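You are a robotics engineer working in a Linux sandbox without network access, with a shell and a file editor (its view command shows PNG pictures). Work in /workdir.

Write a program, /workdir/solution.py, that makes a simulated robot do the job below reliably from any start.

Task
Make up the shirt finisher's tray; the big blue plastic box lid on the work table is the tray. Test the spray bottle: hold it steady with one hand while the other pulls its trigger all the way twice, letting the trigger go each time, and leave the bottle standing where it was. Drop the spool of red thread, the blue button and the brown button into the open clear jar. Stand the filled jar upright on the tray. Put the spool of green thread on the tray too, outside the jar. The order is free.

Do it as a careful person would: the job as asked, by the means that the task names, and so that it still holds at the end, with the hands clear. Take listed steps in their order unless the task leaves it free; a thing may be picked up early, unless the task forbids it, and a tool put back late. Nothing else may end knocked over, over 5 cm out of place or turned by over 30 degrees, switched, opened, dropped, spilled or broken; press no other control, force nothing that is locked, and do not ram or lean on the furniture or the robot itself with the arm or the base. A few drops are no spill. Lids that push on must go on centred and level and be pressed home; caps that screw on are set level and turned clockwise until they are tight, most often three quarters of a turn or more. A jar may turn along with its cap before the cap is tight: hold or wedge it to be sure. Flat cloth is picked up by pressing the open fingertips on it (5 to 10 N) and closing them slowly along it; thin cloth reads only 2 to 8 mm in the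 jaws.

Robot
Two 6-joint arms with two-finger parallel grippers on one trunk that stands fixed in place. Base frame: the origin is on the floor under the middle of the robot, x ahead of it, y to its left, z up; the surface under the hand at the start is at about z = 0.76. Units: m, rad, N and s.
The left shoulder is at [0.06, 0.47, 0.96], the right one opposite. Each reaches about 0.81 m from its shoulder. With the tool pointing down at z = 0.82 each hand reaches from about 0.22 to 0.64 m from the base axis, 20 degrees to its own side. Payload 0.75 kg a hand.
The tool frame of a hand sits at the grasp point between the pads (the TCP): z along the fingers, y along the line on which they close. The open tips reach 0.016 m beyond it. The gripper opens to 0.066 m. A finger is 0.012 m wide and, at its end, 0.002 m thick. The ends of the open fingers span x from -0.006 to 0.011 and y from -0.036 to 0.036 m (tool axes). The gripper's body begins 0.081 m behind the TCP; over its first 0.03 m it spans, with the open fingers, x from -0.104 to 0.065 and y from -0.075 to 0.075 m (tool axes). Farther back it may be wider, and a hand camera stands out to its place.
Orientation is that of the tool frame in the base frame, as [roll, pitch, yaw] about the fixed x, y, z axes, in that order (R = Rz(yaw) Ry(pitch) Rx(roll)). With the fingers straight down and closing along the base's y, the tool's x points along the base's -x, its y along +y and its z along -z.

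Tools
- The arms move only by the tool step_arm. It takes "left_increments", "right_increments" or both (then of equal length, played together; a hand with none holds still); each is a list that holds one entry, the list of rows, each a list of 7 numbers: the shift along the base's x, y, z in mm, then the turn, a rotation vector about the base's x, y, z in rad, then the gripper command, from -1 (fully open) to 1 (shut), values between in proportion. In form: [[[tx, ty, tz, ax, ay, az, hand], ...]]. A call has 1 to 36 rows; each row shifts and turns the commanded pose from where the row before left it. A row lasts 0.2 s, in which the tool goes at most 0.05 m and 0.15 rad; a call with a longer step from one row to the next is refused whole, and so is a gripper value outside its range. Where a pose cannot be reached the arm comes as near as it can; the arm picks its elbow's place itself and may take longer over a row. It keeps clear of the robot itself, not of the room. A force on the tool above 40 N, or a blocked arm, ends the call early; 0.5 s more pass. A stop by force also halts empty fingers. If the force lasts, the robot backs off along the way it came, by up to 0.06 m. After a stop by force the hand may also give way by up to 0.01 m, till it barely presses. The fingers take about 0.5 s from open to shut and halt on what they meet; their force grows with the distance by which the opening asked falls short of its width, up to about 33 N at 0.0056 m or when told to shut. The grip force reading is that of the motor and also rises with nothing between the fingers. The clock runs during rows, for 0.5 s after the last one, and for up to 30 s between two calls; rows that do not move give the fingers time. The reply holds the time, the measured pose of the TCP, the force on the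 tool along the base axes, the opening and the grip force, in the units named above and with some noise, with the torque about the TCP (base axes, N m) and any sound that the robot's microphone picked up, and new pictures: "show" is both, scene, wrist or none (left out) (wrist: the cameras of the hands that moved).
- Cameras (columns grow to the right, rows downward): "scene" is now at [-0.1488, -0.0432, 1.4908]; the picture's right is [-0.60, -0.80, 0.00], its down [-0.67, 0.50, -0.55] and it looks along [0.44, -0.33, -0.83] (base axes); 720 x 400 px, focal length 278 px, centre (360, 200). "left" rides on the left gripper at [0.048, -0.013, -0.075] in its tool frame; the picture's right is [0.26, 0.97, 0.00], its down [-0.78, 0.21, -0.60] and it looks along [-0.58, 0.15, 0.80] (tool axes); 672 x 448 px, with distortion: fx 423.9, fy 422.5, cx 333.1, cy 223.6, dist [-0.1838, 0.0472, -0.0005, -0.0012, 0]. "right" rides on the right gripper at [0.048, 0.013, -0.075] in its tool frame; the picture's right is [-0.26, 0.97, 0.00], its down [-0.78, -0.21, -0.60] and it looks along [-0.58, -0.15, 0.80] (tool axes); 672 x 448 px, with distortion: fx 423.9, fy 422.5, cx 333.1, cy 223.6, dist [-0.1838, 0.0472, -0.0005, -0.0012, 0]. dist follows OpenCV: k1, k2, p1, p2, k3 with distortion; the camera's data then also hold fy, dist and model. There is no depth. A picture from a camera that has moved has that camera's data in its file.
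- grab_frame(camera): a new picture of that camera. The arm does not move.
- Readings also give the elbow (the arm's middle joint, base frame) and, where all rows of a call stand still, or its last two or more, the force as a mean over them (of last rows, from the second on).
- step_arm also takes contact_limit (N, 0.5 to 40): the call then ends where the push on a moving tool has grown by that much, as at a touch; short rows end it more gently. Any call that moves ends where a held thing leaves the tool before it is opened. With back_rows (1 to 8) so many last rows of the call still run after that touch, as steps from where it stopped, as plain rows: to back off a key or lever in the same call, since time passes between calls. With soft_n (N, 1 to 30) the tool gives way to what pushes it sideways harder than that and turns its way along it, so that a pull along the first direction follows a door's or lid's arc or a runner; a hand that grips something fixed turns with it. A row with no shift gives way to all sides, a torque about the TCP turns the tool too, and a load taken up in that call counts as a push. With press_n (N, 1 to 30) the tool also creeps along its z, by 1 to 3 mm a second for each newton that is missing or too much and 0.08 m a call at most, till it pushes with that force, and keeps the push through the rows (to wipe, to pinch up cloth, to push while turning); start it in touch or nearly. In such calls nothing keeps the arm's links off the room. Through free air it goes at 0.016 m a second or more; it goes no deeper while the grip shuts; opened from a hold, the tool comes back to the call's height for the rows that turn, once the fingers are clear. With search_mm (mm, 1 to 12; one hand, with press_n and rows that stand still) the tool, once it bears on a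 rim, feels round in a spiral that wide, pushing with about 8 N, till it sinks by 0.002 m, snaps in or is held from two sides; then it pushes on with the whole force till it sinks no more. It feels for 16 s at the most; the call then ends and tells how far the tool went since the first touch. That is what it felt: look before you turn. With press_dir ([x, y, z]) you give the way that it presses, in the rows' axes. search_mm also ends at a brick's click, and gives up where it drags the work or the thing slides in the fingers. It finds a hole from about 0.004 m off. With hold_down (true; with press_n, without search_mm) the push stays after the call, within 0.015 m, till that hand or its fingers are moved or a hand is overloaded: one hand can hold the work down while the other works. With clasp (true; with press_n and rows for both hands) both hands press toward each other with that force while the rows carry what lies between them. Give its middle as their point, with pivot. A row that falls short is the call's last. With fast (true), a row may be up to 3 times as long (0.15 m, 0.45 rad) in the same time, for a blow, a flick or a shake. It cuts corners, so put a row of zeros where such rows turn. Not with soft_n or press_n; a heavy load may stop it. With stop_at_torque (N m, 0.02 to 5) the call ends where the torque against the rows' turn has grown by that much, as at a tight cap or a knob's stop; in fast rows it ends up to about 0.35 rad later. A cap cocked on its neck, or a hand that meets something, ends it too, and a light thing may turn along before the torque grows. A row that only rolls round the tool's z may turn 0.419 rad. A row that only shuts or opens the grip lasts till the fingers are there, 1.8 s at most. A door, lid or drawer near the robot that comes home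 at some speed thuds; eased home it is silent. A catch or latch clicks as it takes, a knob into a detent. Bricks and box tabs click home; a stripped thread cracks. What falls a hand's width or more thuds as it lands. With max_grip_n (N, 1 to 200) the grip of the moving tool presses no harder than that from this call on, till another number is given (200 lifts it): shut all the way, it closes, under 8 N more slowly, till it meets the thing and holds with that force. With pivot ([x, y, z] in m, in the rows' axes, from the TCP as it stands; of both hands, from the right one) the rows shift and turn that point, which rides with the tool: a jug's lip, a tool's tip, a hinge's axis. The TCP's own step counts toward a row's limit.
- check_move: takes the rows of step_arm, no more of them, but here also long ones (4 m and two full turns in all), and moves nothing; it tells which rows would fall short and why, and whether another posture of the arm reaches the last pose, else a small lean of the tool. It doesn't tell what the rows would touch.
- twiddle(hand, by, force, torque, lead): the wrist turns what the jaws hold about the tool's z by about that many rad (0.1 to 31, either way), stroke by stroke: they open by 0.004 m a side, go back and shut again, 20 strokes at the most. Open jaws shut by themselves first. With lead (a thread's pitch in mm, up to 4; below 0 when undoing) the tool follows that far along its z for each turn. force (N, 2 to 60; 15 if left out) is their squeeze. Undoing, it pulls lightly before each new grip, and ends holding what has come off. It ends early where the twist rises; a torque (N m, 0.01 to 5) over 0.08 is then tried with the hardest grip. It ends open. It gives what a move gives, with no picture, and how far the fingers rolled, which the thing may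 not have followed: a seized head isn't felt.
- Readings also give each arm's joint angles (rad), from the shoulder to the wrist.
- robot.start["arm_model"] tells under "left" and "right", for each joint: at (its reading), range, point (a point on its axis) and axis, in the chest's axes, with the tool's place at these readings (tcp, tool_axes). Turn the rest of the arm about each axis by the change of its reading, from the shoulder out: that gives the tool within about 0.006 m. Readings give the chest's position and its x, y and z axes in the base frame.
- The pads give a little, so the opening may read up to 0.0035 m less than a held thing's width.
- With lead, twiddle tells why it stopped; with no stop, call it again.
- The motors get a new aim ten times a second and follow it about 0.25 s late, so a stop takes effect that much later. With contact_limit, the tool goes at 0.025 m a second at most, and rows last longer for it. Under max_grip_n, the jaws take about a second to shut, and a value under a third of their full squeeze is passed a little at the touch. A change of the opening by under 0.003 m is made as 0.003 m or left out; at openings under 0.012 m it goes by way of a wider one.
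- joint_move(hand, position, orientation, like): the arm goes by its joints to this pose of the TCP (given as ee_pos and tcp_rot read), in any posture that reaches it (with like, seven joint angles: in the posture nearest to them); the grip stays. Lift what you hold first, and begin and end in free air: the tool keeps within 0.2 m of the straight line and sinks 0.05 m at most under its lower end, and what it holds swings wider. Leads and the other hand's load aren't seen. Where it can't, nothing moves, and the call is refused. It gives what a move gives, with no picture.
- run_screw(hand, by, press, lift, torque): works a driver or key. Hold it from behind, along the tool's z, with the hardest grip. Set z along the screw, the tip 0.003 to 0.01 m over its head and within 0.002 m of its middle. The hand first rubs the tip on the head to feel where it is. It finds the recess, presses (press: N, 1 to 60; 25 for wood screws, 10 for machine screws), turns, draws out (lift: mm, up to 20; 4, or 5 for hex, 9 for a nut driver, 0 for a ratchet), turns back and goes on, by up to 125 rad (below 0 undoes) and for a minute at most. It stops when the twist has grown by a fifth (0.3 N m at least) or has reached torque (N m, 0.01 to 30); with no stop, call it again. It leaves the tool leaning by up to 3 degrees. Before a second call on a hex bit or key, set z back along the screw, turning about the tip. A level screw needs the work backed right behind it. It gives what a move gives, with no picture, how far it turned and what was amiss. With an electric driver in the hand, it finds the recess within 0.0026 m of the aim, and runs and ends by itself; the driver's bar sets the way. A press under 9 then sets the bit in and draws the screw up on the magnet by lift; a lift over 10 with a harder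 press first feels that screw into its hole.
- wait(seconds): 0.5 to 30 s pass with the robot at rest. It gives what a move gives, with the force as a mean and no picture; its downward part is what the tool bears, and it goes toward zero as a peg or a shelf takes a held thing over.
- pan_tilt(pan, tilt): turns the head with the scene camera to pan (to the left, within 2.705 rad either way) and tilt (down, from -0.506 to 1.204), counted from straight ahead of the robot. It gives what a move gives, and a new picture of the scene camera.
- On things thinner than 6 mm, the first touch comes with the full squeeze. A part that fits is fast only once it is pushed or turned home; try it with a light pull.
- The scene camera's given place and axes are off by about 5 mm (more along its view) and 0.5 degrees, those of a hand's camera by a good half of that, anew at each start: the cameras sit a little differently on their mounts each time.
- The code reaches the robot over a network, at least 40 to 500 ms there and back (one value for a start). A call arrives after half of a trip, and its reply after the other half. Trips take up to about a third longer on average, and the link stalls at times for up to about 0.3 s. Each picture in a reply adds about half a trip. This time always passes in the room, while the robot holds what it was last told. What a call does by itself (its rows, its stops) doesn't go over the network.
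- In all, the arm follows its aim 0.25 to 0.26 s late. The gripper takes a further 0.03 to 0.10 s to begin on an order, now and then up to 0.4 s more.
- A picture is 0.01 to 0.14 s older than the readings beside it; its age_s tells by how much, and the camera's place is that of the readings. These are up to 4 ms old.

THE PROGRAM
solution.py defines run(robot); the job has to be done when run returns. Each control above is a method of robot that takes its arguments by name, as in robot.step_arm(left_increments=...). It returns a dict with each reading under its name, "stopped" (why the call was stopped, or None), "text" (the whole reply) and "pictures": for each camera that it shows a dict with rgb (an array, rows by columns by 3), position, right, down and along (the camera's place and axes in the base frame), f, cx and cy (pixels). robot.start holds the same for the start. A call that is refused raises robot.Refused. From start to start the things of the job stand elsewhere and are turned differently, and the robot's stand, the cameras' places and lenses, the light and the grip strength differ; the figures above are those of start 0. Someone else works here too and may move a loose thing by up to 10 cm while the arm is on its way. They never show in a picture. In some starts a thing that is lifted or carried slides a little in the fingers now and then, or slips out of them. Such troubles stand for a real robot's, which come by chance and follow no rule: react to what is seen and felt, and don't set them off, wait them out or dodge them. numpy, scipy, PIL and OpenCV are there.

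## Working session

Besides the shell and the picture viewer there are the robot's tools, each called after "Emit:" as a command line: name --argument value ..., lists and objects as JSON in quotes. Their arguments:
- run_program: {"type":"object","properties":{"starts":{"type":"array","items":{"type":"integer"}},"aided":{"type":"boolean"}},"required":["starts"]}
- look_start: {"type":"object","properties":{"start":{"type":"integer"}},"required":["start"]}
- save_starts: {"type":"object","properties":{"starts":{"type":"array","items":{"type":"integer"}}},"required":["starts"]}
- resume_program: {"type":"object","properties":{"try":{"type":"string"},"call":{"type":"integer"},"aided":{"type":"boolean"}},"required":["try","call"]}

Start 0 reads:
t: 0.0
left_ee_pos: [0.3957, 0.4707, 1.0745]
left_tcp_rot: [3.141, -0.014, 3.14]
left_ft_force: [0.5, 0.3, 0.1]
left_moment: [-0.07, -0.03, 0.02]
left_finger_gap: 0.066
left_grasp_force: 0.1
left_joint angles: [-0.002, -0.07, 0.0, 1.604, 0.0, 1.621, -0.005]
left_elbow: [0.0991, 0.47, 1.2629]
right_ee_pos: [0.3548, -0.3533, 1.0789]
right_tcp_rot: [-3.138, -0.008, -3.141]
right_ft_force: [0.3, 0.1, 0.1]
right_moment: [-0.03, 0.03, 0.04]
right_finger_gap: 0.066
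right_grasp_force: 0.0
right_joint angles: [0.377, -0.133, 0.0, 1.658, 0.0, 1.625, 0.377]
right_elbow: [0.0779, -0.4629, 1.265]
chest position: [0.0, -0.0002, 0.96]
chest axes: [[1.0, 0.0, 0.0], [0.0, 1.0, 0.0], [0.0, 0.0, 1.0]]
head pan, tilt: [-0.639, 0.984]
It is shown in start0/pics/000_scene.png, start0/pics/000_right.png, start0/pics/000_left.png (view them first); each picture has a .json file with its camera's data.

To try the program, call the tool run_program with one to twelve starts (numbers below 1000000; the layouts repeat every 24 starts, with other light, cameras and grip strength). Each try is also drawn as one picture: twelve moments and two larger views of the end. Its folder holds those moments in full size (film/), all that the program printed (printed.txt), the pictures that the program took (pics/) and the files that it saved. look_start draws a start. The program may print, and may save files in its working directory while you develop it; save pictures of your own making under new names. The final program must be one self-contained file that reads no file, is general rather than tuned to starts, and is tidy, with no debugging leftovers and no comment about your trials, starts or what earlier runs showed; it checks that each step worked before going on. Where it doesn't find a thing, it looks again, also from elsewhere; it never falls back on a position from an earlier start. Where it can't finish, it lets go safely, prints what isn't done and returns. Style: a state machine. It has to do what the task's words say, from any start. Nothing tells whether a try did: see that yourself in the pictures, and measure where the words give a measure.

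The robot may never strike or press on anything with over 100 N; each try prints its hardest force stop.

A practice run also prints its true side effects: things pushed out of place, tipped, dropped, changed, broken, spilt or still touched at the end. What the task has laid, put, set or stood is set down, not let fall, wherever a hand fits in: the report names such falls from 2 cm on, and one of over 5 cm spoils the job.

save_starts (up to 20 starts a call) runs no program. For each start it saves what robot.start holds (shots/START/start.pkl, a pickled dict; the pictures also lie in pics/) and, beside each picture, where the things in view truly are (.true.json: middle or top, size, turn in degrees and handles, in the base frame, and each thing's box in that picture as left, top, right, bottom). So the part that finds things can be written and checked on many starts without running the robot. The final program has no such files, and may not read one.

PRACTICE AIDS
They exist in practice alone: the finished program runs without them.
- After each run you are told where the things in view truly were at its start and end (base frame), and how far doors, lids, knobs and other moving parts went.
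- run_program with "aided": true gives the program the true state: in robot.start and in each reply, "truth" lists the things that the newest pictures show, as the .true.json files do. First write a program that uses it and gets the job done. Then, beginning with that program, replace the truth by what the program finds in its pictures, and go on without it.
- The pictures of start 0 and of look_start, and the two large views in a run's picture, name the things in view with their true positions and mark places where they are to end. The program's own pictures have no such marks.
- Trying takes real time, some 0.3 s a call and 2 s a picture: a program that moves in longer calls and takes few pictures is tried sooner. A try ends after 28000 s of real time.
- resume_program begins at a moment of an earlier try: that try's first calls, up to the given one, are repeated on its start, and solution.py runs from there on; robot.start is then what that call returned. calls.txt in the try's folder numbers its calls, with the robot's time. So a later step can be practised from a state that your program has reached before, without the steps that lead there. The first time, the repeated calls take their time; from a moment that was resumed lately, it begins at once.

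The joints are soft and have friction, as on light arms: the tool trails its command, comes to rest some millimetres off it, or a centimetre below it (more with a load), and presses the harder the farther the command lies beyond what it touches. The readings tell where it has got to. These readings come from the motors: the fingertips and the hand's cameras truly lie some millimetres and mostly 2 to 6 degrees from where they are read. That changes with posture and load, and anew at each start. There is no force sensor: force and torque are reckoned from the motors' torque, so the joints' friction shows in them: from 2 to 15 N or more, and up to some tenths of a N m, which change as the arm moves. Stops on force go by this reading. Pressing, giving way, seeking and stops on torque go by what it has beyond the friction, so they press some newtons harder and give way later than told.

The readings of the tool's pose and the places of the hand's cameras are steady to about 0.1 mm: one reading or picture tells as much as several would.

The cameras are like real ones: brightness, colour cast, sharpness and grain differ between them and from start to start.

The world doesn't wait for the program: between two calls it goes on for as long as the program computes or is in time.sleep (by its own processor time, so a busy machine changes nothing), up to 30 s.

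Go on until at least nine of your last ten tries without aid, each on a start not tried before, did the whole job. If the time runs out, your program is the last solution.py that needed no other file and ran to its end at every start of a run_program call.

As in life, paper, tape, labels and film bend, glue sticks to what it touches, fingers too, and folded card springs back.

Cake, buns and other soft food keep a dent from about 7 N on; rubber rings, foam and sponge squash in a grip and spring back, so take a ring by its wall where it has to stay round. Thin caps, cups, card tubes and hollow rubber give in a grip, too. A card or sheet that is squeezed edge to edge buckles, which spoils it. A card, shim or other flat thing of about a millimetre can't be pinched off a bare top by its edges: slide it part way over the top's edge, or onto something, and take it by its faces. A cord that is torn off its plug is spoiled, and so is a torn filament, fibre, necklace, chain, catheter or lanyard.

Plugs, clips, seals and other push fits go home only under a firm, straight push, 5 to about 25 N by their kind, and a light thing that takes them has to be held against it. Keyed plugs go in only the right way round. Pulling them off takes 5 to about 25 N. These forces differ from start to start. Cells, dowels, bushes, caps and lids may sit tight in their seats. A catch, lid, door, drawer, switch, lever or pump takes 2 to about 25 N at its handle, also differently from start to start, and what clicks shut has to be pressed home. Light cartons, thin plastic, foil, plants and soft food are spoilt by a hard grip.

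```bash
cd /workdir && ls -laR . | head -50 && cat start0/pics/*.json && nproc && free -g && python3 -c "import cv2, numpy, scipy; print(cv2.__version__, numpy.__version__, scipy.__version__)"
```

```text
.:
total 16
drwxr-xr-x  4 agent agent 4096 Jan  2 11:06 .
drwxr-xr-x 22 root  root  4096 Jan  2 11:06 ..
drwxr-xr-x  2 agent agent 4096 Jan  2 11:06 pics
drwxr-xr-x  3 agent agent 4096 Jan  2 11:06 start0

./pics:
total 8
drwxr-xr-x 2 agent agent 4096 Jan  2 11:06 .
drwxr-xr-x 4 agent agent 4096 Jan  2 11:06 ..

./start0:
total 12
drwxr-xr-x 3 agent agent 4096 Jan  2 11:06 .
drwxr-xr-x 4 agent agent 4096 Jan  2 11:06 ..
drwxr-xr-x 2 agent agent 4096 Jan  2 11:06 pics

./start0/pics:
total 1300
drwxr-xr-x 2 agent agent   4096 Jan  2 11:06 .
drwxr-xr-x 3 agent agent   4096 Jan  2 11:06 ..
-rw-r--r-- 1 agent agent    276 Jan  1  1970 000_left.json
-rw-r--r-- 1 agent agent 393268 Jan  1  1970 000_left.png
-rw-r--r-- 1 agent agent    279 Jan  1  1970 000_right.json
-rw-r--r-- 1 agent agent 410892 Jan  1  1970 000_right.png
-rw-r--r-- 1 agent agent    201 Jan  1  1970 000_scene.json
-rw-r--r-- 1 agent agent 499181 Jan  1  1970 000_scene.png
{"position": [0.3489, 0.4577, 1.1513], "right": [-0.2535, 0.9674, 0.0036], "down": [0.785, 0.2035, 0.5851], "along": [0.5652, 0.1511, -0.811], "f": 423.9, "cx": 333.1, "cy": 223.6, "fy": 422.5, "dist": [-0.1838, 0.0472, -0.0005, -0.0012, 0], "model": "radial", "age_s": 0.041}{"position": [0.3073, -0.3396, 1.1536], "right": [0.2572, 0.9664, -0.0062], "down": [0.781, -0.204, 0.5903], "along": [0.5691, -0.1567, -0.8072], "f": 423.9, "cx": 333.1, "cy": 223.6, "fy": 422.5, "dist": [-0.1838, 0.0472, -0.0005, -0.0012, 0], "model": "radial", "age_s": 0.033}{"position": [-0.1488, -0.0432, 1.4908], "right": [-0.5956, -0.8033, 0.0], "down": [-0.6694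, 0.4964, -0.5527], "along": [0.4439, -0.3292, -0.8334], "f": 277.6, "cx": 360.0, "cy": 200.0, "age_s": 0.039}2
               total        used        free      shared  buff/cache   available
Mem:               3           0           3           0           0           3
Swap:              0           0           0
4.12.0 2.3.5 1.16.1
```

View /workdir/start0/pics/000_scene.png

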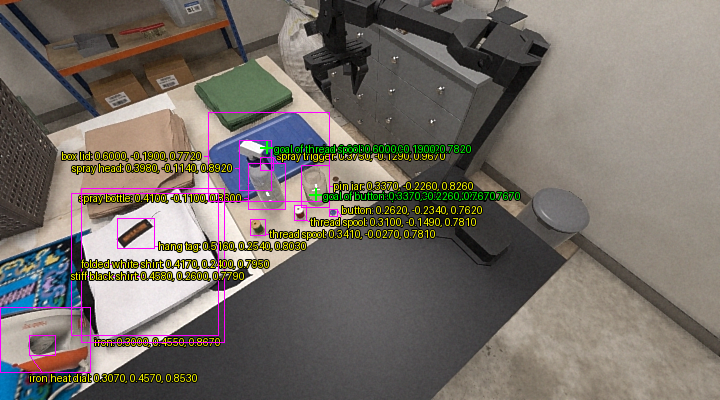

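View /workdir/start0/pics/000_right.png

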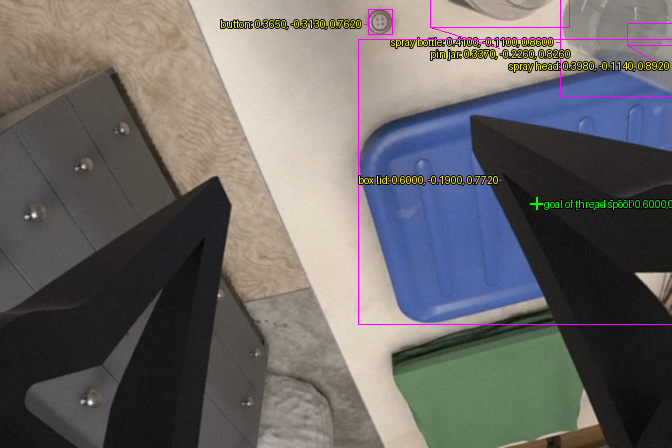

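View /workdir/start0/pics/000_left.png

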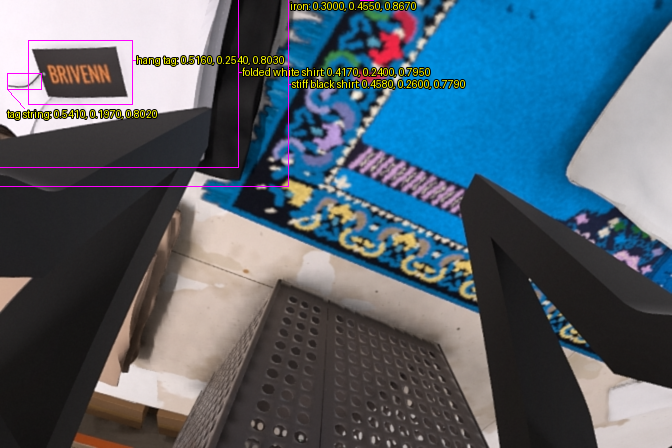

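Emit:
save_starts --starts '[0,1,2,3,4,5,6,7,8,9,10,11,12,13,14,15,16,17,18,19]'

```text
shots/0: start.pkl, pics/000_scene.true.json, pics/000_right.true.json, pics/000_left.true.json
shots/1: start.pkl, pics/000_scene.true.json, pics/000_right.true.json, pics/000_left.true.json
shots/2: start.pkl, pics/000_scene.true.json, pics/000_right.true.json, pics/000_left.true.json
shots/3: start.pkl, pics/000_scene.true.json, pics/000_right.true.json, pics/000_left.true.json
shots/4: start.pkl, pics/000_scene.true.json, pics/000_right.true.json, pics/000_left.true.json
shots/5: start.pkl, pics/000_scene.true.json, pics/000_right.true.json, pics/000_left.true.json
shots/6: start.pkl, pics/000_scene.true.json, pics/000_right.true.json, pics/000_left.true.json
shots/7: start.pkl, pics/000_scene.true.json, pics/000_right.true.json, pics/000_left.true.json
shots/8: start.pkl, pics/000_scene.true.json, pics/000_right.true.json, pics/000_left.true.json
shots/9: start.pkl, pics/000_scene.true.json, pics/000_right.true.json, pics/000_left.true.json
shots/10: start.pkl, pics/000_scene.true.json, pics/000_right.true.json, pics/000_left.true.json
shots/11: start.pkl, pics/000_scene.true.json, pics/000_right.true.json, pics/000_left.true.json
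shots/12: start.pkl, pics/000_scene.true.json, pics/000_right.true.json, pics/000_left.true.json
shots/13: start.pkl, pics/000_scene.true.json, pics/000_right.true.json, pics/000_left.true.json
shots/14: start.pkl, pics/000_scene.true.json, pics/000_right.true.json, pics/000_left.true.json
shots/15: start.pkl, pics/000_scene.true.json, pics/000_right.true.json, pics/000_left.true.json
shots/16: start.pkl, pics/000_scene.true.json, pics/000_right.true.json, pics/000_left.true.json
shots/17: start.pkl, pics/000_scene.true.json, pics/000_right.true.json, pics/000_left.true.json
shots/18: start.pkl, pics/000_scene.true.json, pics/000_right.true.json, pics/000_left.true.json
shots/19: start.pkl, pics/000_scene.true.json, pics/000_right.true.json, pics/000_left.true.json
```

Emit:
look_start --start 1

```text
t: 0.0
left_ee_pos: [0.3969, 0.4705, 1.1318]
left_tcp_rot: [-3.141, -0.012, 3.142]
left_ft_force: [-1.0, -0.2, 0.7]
left_moment: [-0.04, 0.02, -0.01]
left_finger_gap: 0.066
left_grasp_force: 0.0
left_joint angles: [-0.002, -0.04, 0.0, 1.377, 0.0, 1.817, -0.003]
left_elbow: [0.1071, 0.47, 1.2618]
right_ee_pos: [0.296, -0.2963, 1.1359]
right_tcp_rot: [-3.135, -0.008, -3.141]
right_ft_force: [0.2, -1.1, -0.6]
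right_moment: [-0.03, 0.05, 0.0]
right_finger_gap: 0.066
right_grasp_force: 0.1
right_joint angles: [0.635, -0.185, 0.0, 1.52, 0.0, 1.817, 0.634]
right_elbow: [0.063, -0.468, 1.2661]
chest position: [0.0001, 0.0002, 0.9599]
chest axes: [[1.0, -0.0002, 0.0], [0.0002, 1.0, 0.0], [0.0, 0.0, 1.0]]
head pan, tilt: [-0.588, 1.002]
pictures: runs/002_start1/pics/000_scene.png, runs/002_start1/pics/000_right.png, runs/002_start1/pics/000_left.png
```

```bash
cd /workdir && ls -R shots/0 runs && cat shots/0/pics/000_scene.true.json && echo && cat shots/0/pics/000_right.true.json && python3 -c "
import pickle
d=pickle.load(open('shots/0/start.pkl','rb'))
for k,v in d.items():
    if k=='pictures':
        for c,p in v.items(): print(c,{a:(b if a!='rgb' else b.shape) for a,b in p.items()})
    else: print(k,':',v)
"; pip list 2>/dev/null; which gcc g++ cc clang
```

```text
runs:
002_start1

runs/002_start1:
pics

runs/002_start1/pics:
000_left.json
000_left.png
000_right.json
000_right.png
000_scene.json
000_scene.png

shots/0:
pics
start.pkl

shots/0/pics:
000_left.json
000_left.png
000_left.true.json
000_right.json
000_right.png
000_right.true.json
000_scene.json
000_scene.png
000_scene.true.json
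{"time_s": 0.0, "things": [{"name": "spray bottle", "centre": [0.41, -0.11, 0.86], "size": [0.07, 0.068, 0.2], "yaw": -180.0, "tilt": 0, "foot_top_z": [0.76, 0.96], "box": [248, 163, 285, 209]}, {"name": "spray trigger", "centre": [0.375, -0.129, 0.967], "handles": [[0.371, -0.131, 0.955]], "moves": "turns", "axis": [0.47, -0.88, 0.0], "pivot": [0.379, -0.126, 0.993], "now": -0.0, "shut_open": [0.0, 20.0], "box": [260, 157, 273, 170]}, {"name": "thread spool", "centre": [0.31, -0.149, 0.781], "size": [0.028, 0.028, 0.043], "yaw": -165.0, "tilt": 0, "foot_top_z": [0.76, 0.803], "box": [294, 205, 306, 220]}, {"name": "pin jar", "centre": [0.337, -0.226, 0.826], "size": [0.07, 0.07, 0.132], "yaw": -86.0, "tilt": 0, "foot_top_z": [0.76, 0.892], "box": [301, 165, 329, 207]}, {"name": "button", "centre": [0.262, -0.234, 0.762], "size": [0.022, 0.021, 0.004], "yaw": -87.0, "tilt": 0, "foot_top_z": [0.76, 0.764], "box": [329, 209, 337, 216]}, {"name": "button", "centre": [0.365, -0.313, 0.762], "size": [0.022, 0.021, 0.004], "yaw": -10.0, "tilt": 0, "foot_top_z": [0.76, 0.764]}, {"name": "box lid", "centre": [0.6, -0.19, 0.772], "size": [0.36, 0.28, 0.024], "yaw": -90.0, "tilt": 0, "foot_top_z": [0.76, 0.783], "box": [208, 112, 329, 201]}, {"name": "thread spool", "centre": [0.341, -0.027, 0.781], "size": [0.028, 0.028, 0.043], "yaw": 89.0, "tilt": 0, "foot_top_z": [0.76, 0.803], "box": [250, 219, 265, 235]}, {"name": "iron heat dial", "centre": [0.307, 0.457, 0.853], "handles": [[0.307, 0.457, 0.852]], "moves": "turns", "axis": [0.93, 0.23, 0.29], "pivot": [0.312, 0.458, 0.854], "now": 0.0, "shut_open": [0.0, 270.0], "box": [29, 335, 55, 355]}, {"name": "iron", "centre": [0.3, 0.455, 0.867], "size": [0.245, 0.118, 0.118], "yaw": -166.0, "tilt": 107, "foot_top_z": [0.732, 1.001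], "handles": [[0.265, 0.447, 0.839]], "box": [0, 307, 90, 372]}, {"name": "spray head", "centre": [0.398, -0.114, 0.892], "size": [0.088, 0.059, 0.238], "yaw": 180.0, "tilt": 0, "foot_top_z": [0.773, 1.011], "box": [239, 140, 271, 190]}, {"name": "folded white shirt", "centre": [0.417, 0.24, 0.795], "corners": [[0.577, 0.106, 0.823], [0.581, 0.374, 0.789], [0.269, 0.377, 0.806], [0.269, 0.103, 0.783]], "top_z": 0.824, "own_corners": [[0.584, 0.267, 0.792], [0.581, 0.212, 0.793], [0.52, 0.257, 0.791], [0.516, 0.214, 0.796]], "lies_open": 0.26, "neck": [0.606, 0.237, 0.789], "box": [81, 188, 224, 342]}, {"name": "hang tag", "centre": [0.516, 0.254, 0.803], "corners": [[0.55, 0.219, 0.8], [0.528, 0.301, 0.8], [0.483, 0.289, 0.803], [0.505, 0.207, 0.803]], "top_z": 0.805, "own_corners": [[0.55, 0.219, 0.8], [0.528, 0.301, 0.8], [0.483, 0.289, 0.803], [0.505, 0.207, 0.803]], "lies_open": 1.0, "box": [117, 218, 154, 248]}, {"name": "stiff black shirt", "centre": [0.458, 0.26, 0.779], "size": [0.302, 0.292, 0.014], "yaw": -87.0, "tilt": 0, "foot_top_z": [0.772, 0.786], "box": [71, 193, 218, 335]}, {"name": "tag string", "centre": [0.541, 0.197, 0.802], "corners": [[0.549, 0.177, 0.801], [0.527, 0.213, 0.801], [0.527, 0.213, 0.801], [0.549, 0.177, 0.801]], "top_z": 0.803}]}
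{"time_s": 0.0, "things": [{"name": "spray bottle", "centre": [0.41, -0.11, 0.86], "size": [0.07, 0.068, 0.2], "yaw": -180.0, "tilt": 0, "foot_top_z": [0.76, 0.96], "box": [560, -16, 681, 96]}, {"name": "spray trigger", "centre": [0.375, -0.129, 0.967], "handles": [[0.371, -0.131, 0.955]], "moves": "turns", "axis": [0.47, -0.88, 0.0], "pivot": [0.379, -0.126, 0.993], "now": -0.0, "shut_open": [0.0, 20.0]}, {"name": "thread spool", "centre": [0.31, -0.149, 0.781], "size": [0.028, 0.028, 0.043], "yaw": -165.0, "tilt": 0, "foot_top_z": [0.76, 0.803]}, {"name": "pin jar", "centre": [0.337, -0.226, 0.826], "size": [0.07, 0.07, 0.132], "yaw": -86.0, "tilt": 0, "foot_top_z": [0.76, 0.892], "box": [430, -26, 569, 27]}, {"name": "button", "centre": [0.262, -0.234, 0.762], "size": [0.022, 0.021, 0.004], "yaw": -87.0, "tilt": 0, "foot_top_z": [0.76, 0.764]}, {"name": "button", "centre": [0.365, -0.313, 0.762], "size": [0.022, 0.021, 0.004], "yaw": -10.0, "tilt": 0, "foot_top_z": [0.76, 0.764], "box": [368, 9, 392, 34]}, {"name": "box lid", "centre": [0.6, -0.19, 0.772], "size": [0.36, 0.28, 0.024], "yaw": -90.0, "tilt": 0, "foot_top_z": [0.76, 0.783], "box": [358, 39, 683, 324]}, {"name": "thread spool", "centre": [0.341, -0.027, 0.781], "size": [0.028, 0.028, 0.043], "yaw": 89.0, "tilt": 0, "foot_top_z": [0.76, 0.803]}, {"name": "iron heat dial", "centre": [0.307, 0.457, 0.853], "handles": [[0.307, 0.457, 0.852]], "moves": "turns", "axis": [0.93, 0.23, 0.29], "pivot": [0.312, 0.458, 0.854], "now": 0.0, "shut_open": [0.0, 270.0]}, {"name": "iron", "centre": [0.3, 0.455, 0.867], "size": [0.245, 0.118, 0.118], "yaw": -166.0, "tilt": 107, "foot_top_z": [0.732, 1.001], "handles": [[0.265, 0.447, 0.839]]}, {"name": "spray head", "centre": [0.398, -0.114, 0.892], "size": [0.088, 0.059, 0.238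], "yaw": 180.0, "tilt": 0, "foot_top_z": [0.773, 1.011], "box": [627, 23, 677, 45]}, {"name": "folded white shirt", "centre": [0.417, 0.24, 0.795], "corners": [[0.577, 0.106, 0.823], [0.581, 0.374, 0.789], [0.269, 0.377, 0.806], [0.269, 0.103, 0.783]], "top_z": 0.824, "own_corners": [[0.584, 0.267, 0.792], [0.581, 0.212, 0.793], [0.52, 0.257, 0.791], [0.516, 0.214, 0.796]], "lies_open": 0.26, "neck": [0.606, 0.237, 0.789]}, {"name": "hang tag", "centre": [0.516, 0.254, 0.803], "corners": [[0.55, 0.219, 0.8], [0.528, 0.301, 0.8], [0.483, 0.289, 0.803], [0.505, 0.207, 0.803]], "top_z": 0.805, "own_corners": [[0.55, 0.219, 0.8], [0.528, 0.301, 0.8], [0.483, 0.289, 0.803], [0.505, 0.207, 0.803]], "lies_open": 1.0}, {"name": "stiff black shirt", "centre": [0.458, 0.26, 0.779], "size": [0.302, 0.292, 0.014], "yaw": -87.0, "tilt": 0, "foot_top_z": [0.772, 0.786]}, {"name": "tag string", "centre": [0.541, 0.197, 0.802], "corners": [[0.549, 0.177, 0.801], [0.527, 0.213, 0.801], [0.527, 0.213, 0.801], [0.549, 0.177, 0.801]], "top_z": 0.803}]}stopped : None
text : t: 0.0
left_ee_pos: [0.3957, 0.4707, 1.0745]
left_tcp_rot: [3.141, -0.014, 3.14]
left_ft_force: [0.5, 0.3, 0.1]
left_moment: [-0.07, -0.03, 0.02]
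left_finger_gap: 0.066
left_grasp_force: 0.1
left_joint angles: [-0.002, -0.07, 0.0, 1.604, 0.0, 1.621, -0.005]
left_elbow: [0.0991, 0.47, 1.2629]
right_ee_pos: [0.3548, -0.3533, 1.0789]
right_tcp_rot: [-3.138, -0.008, -3.141]
right_ft_force: [0.3, 0.1, 0.1]
right_moment: [-0.03, 0.03, 0.04]
right_finger_gap: 0.066
right_grasp_force: 0.0
right_joint angles: [0.377, -0.133, 0.0, 1.658, 0.0, 1.625, 0.377]
right_elbow: [0.0779, -0.4629, 1.265]
chest position: [0.0, -0.0002, 0.96]
chest axes: [[1.0, 0.0, 0.0], [0.0, 1.0, 0.0], [0.0, 0.0, 1.0]]
head pan, tilt: [-0.639, 0.984]
t : 0.0
left_ee_pos : [0.3957, 0.4707, 1.0745]
left_tcp_rot : [3.141, -0.014, 3.14]
left_ft_force : [0.5, 0.3, 0.1]
left_moment : [-0.07, -0.03, 0.02]
left_finger_gap : 0.066
left_grasp_force : 0.1
left_joint angles : [-0.002, -0.07, 0.0, 1.604, 0.0, 1.621, -0.005]
left_elbow : [0.0991, 0.47, 1.2629]
right_ee_pos : [0.3548, -0.3533, 1.0789]
right_tcp_rot : [-3.138, -0.008, -3.141]
right_ft_force : [0.3, 0.1, 0.1]
right_moment : [-0.03, 0.03, 0.04]
right_finger_gap : 0.066
right_grasp_force : 0.0
right_joint angles : [0.377, -0.133, 0.0, 1.658, 0.0, 1.625, 0.377]
right_elbow : [0.0779, -0.4629, 1.265]
chest position : [0.0, -0.0002, 0.96]
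chest axes : [[1.0, 0.0, 0.0], [0.0, 1.0, 0.0], [0.0, 0.0, 1.0]]
head pan, tilt : [-0.639, 0.984]
scene {'position': array([-0.1488, -0.0432,  1.4908]), 'right': array([-0.5956, -0.8033,  0.    ]), 'down': array([-0.6694,  0.4964, -0.5527]), 'along': array([ 0.4439, -0.3292, -0.8334]), 'f': 277.6, 'cx': 360.0, 'cy': 200.0, 'age_s': 0.039, 'rgb': (400, 720, 3)}
right {'position': array([ 0.3073, -0.3396,  1.1536]), 'right': array([ 0.2572,  0.9664, -0.0062]), 'down': array([ 0.781 , -0.204 ,  0.5903]), 'along': array([ 0.5691, -0.1567, -0.8072]), 'f': 423.9, 'cx': 333.1, 'cy': 223.6, 'fy': 422.5, 'dist': array([-0.1838,  0.0472, -0.0005, -0.0012,  0.    ]), 'model': 'radial', 'age_s': 0.033, 'rgb': (448, 672, 3)}
left {'position': array([0.3489, 0.4577, 1.1513]), 'right': array([-0.2535,  0.9674,  0.0036]), 'down': array([0.785 , 0.2035, 0.5851]), 'along': array([ 0.5652,  0.1511, -0.811 ]), 'f': 423.9, 'cx': 333.1, 'cy': 223.6, 'fy': 422.5, 'dist': array([-0.1838,  0.0472, -0.0005, -0.0012,  0.    ]), 'model': 'radial', 'age_s': 0.041, 'rgb': (448, 672, 3)}
arm_model : {'left': {'at': [-0.00227, -0.06946, 0.0, 1.60431, 0.00035, 1.62089, -0.00489], 'range': [[-3.05433, 3.05433], [-1.81514, 1.22173], [0.0, 0.0], [0.03491, 3.10669], [-3.05433, 3.05433], [-1.8326, 2.19911], [-3.05433, 3.05433]], 'point': [[0.06, 0.47, -0.0481], [0.06, 0.47, 0.0], [0.06, 0.47, 0.0], [0.0986, 0.4701, 0.3034], [0.2985, 0.4705, 0.3106], [0.3984, 0.4707, 0.3142], [0.3969, 0.4707, 0.2095]], 'axis': [[0.0, 0.0, -1.0], [-0.0022, 1.0, 0.0], [0.0, 0.0, 0.0], [-0.0022, 1.0, 0.0], [-0.9994, -0.0022, -0.036], [-0.0022, 1.0, -0.0003], [0.0142, 0.0004, 0.9999]], 'slides': [False, False, False, False, False, False, False], 'tcp': [0.3957, 0.4707, 0.1145], 'tool_axes': [[-0.9999, 0.002, 0.0134], [0.002, 1.0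, -0.0004], [-0.0134, -0.0004, -0.9999]]}, 'right': {'at': [0.37751, -0.13265, 0.0, 1.65841, -0.0007, 1.6256, 0.37699], 'range': [[-3.05433, 3.05433], [-1.81514, 1.22173], [0.0, 0.0], [0.03491, 3.10669], [-3.05433, 3.05433], [-1.8326, 2.19911], [-3.05433, 3.05433]], 'point': [[0.06, -0.47, -0.048], [0.06, -0.47, 0.0], [0.06, -0.47, 0.0], [0.078, -0.4629, 0.3052], [0.2637, -0.3892, 0.3142], [0.3566, -0.3524, 0.3187], [0.3557, -0.3529, 0.214]], 'axis': [[0.0, 0.0, 1.0], [-0.3686, 0.9296, 0.0], [0.0, 0.0, 0.0], [-0.3686, 0.9296, 0.0], [0.9287, 0.3682, 0.045], [-0.3686, 0.9296, -0.0008], [-0.0089, -0.0044, -1.0]], 'slides': [False, False, False, False, False, False, False], 'tcp': [0.3549, -0.3533, 0.119], 'tool_axes': [[-1.0, 0.0004, 0.0081], [0.0003, 1.0, -0.0044], [-0.0081, -0.0044, -1.0]]}}which: no gcc in (/usr/local/sbin:/usr/local/bin:/usr/sbin:/usr/bin:/sbin:/bin)
which: no g++ in (/usr/local/sbin:/usr/local/bin:/usr/sbin:/usr/bin:/sbin:/bin)
which: no cc in (/usr/local/sbin:/usr/local/bin:/usr/sbin:/usr/bin:/sbin:/bin)
which: no clang in (/usr/local/sbin:/usr/local/bin:/usr/sbin:/usr/bin:/sbin:/bin)
```

Emit:
save_starts --starts '[20,21,22,23]'

```text
shots/20: start.pkl, pics/000_scene.true.json, pics/000_right.true.json, pics/000_left.true.json
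shots/21: start.pkl, pics/000_scene.true.json, pics/000_right.true.json, pics/000_left.true.json
shots/22: start.pkl, pics/000_scene.true.json, pics/000_right.true.json, pics/000_left.true.json
shots/23: start.pkl, pics/000_scene.true.json, pics/000_right.true.json, pics/000_left.true.json
```

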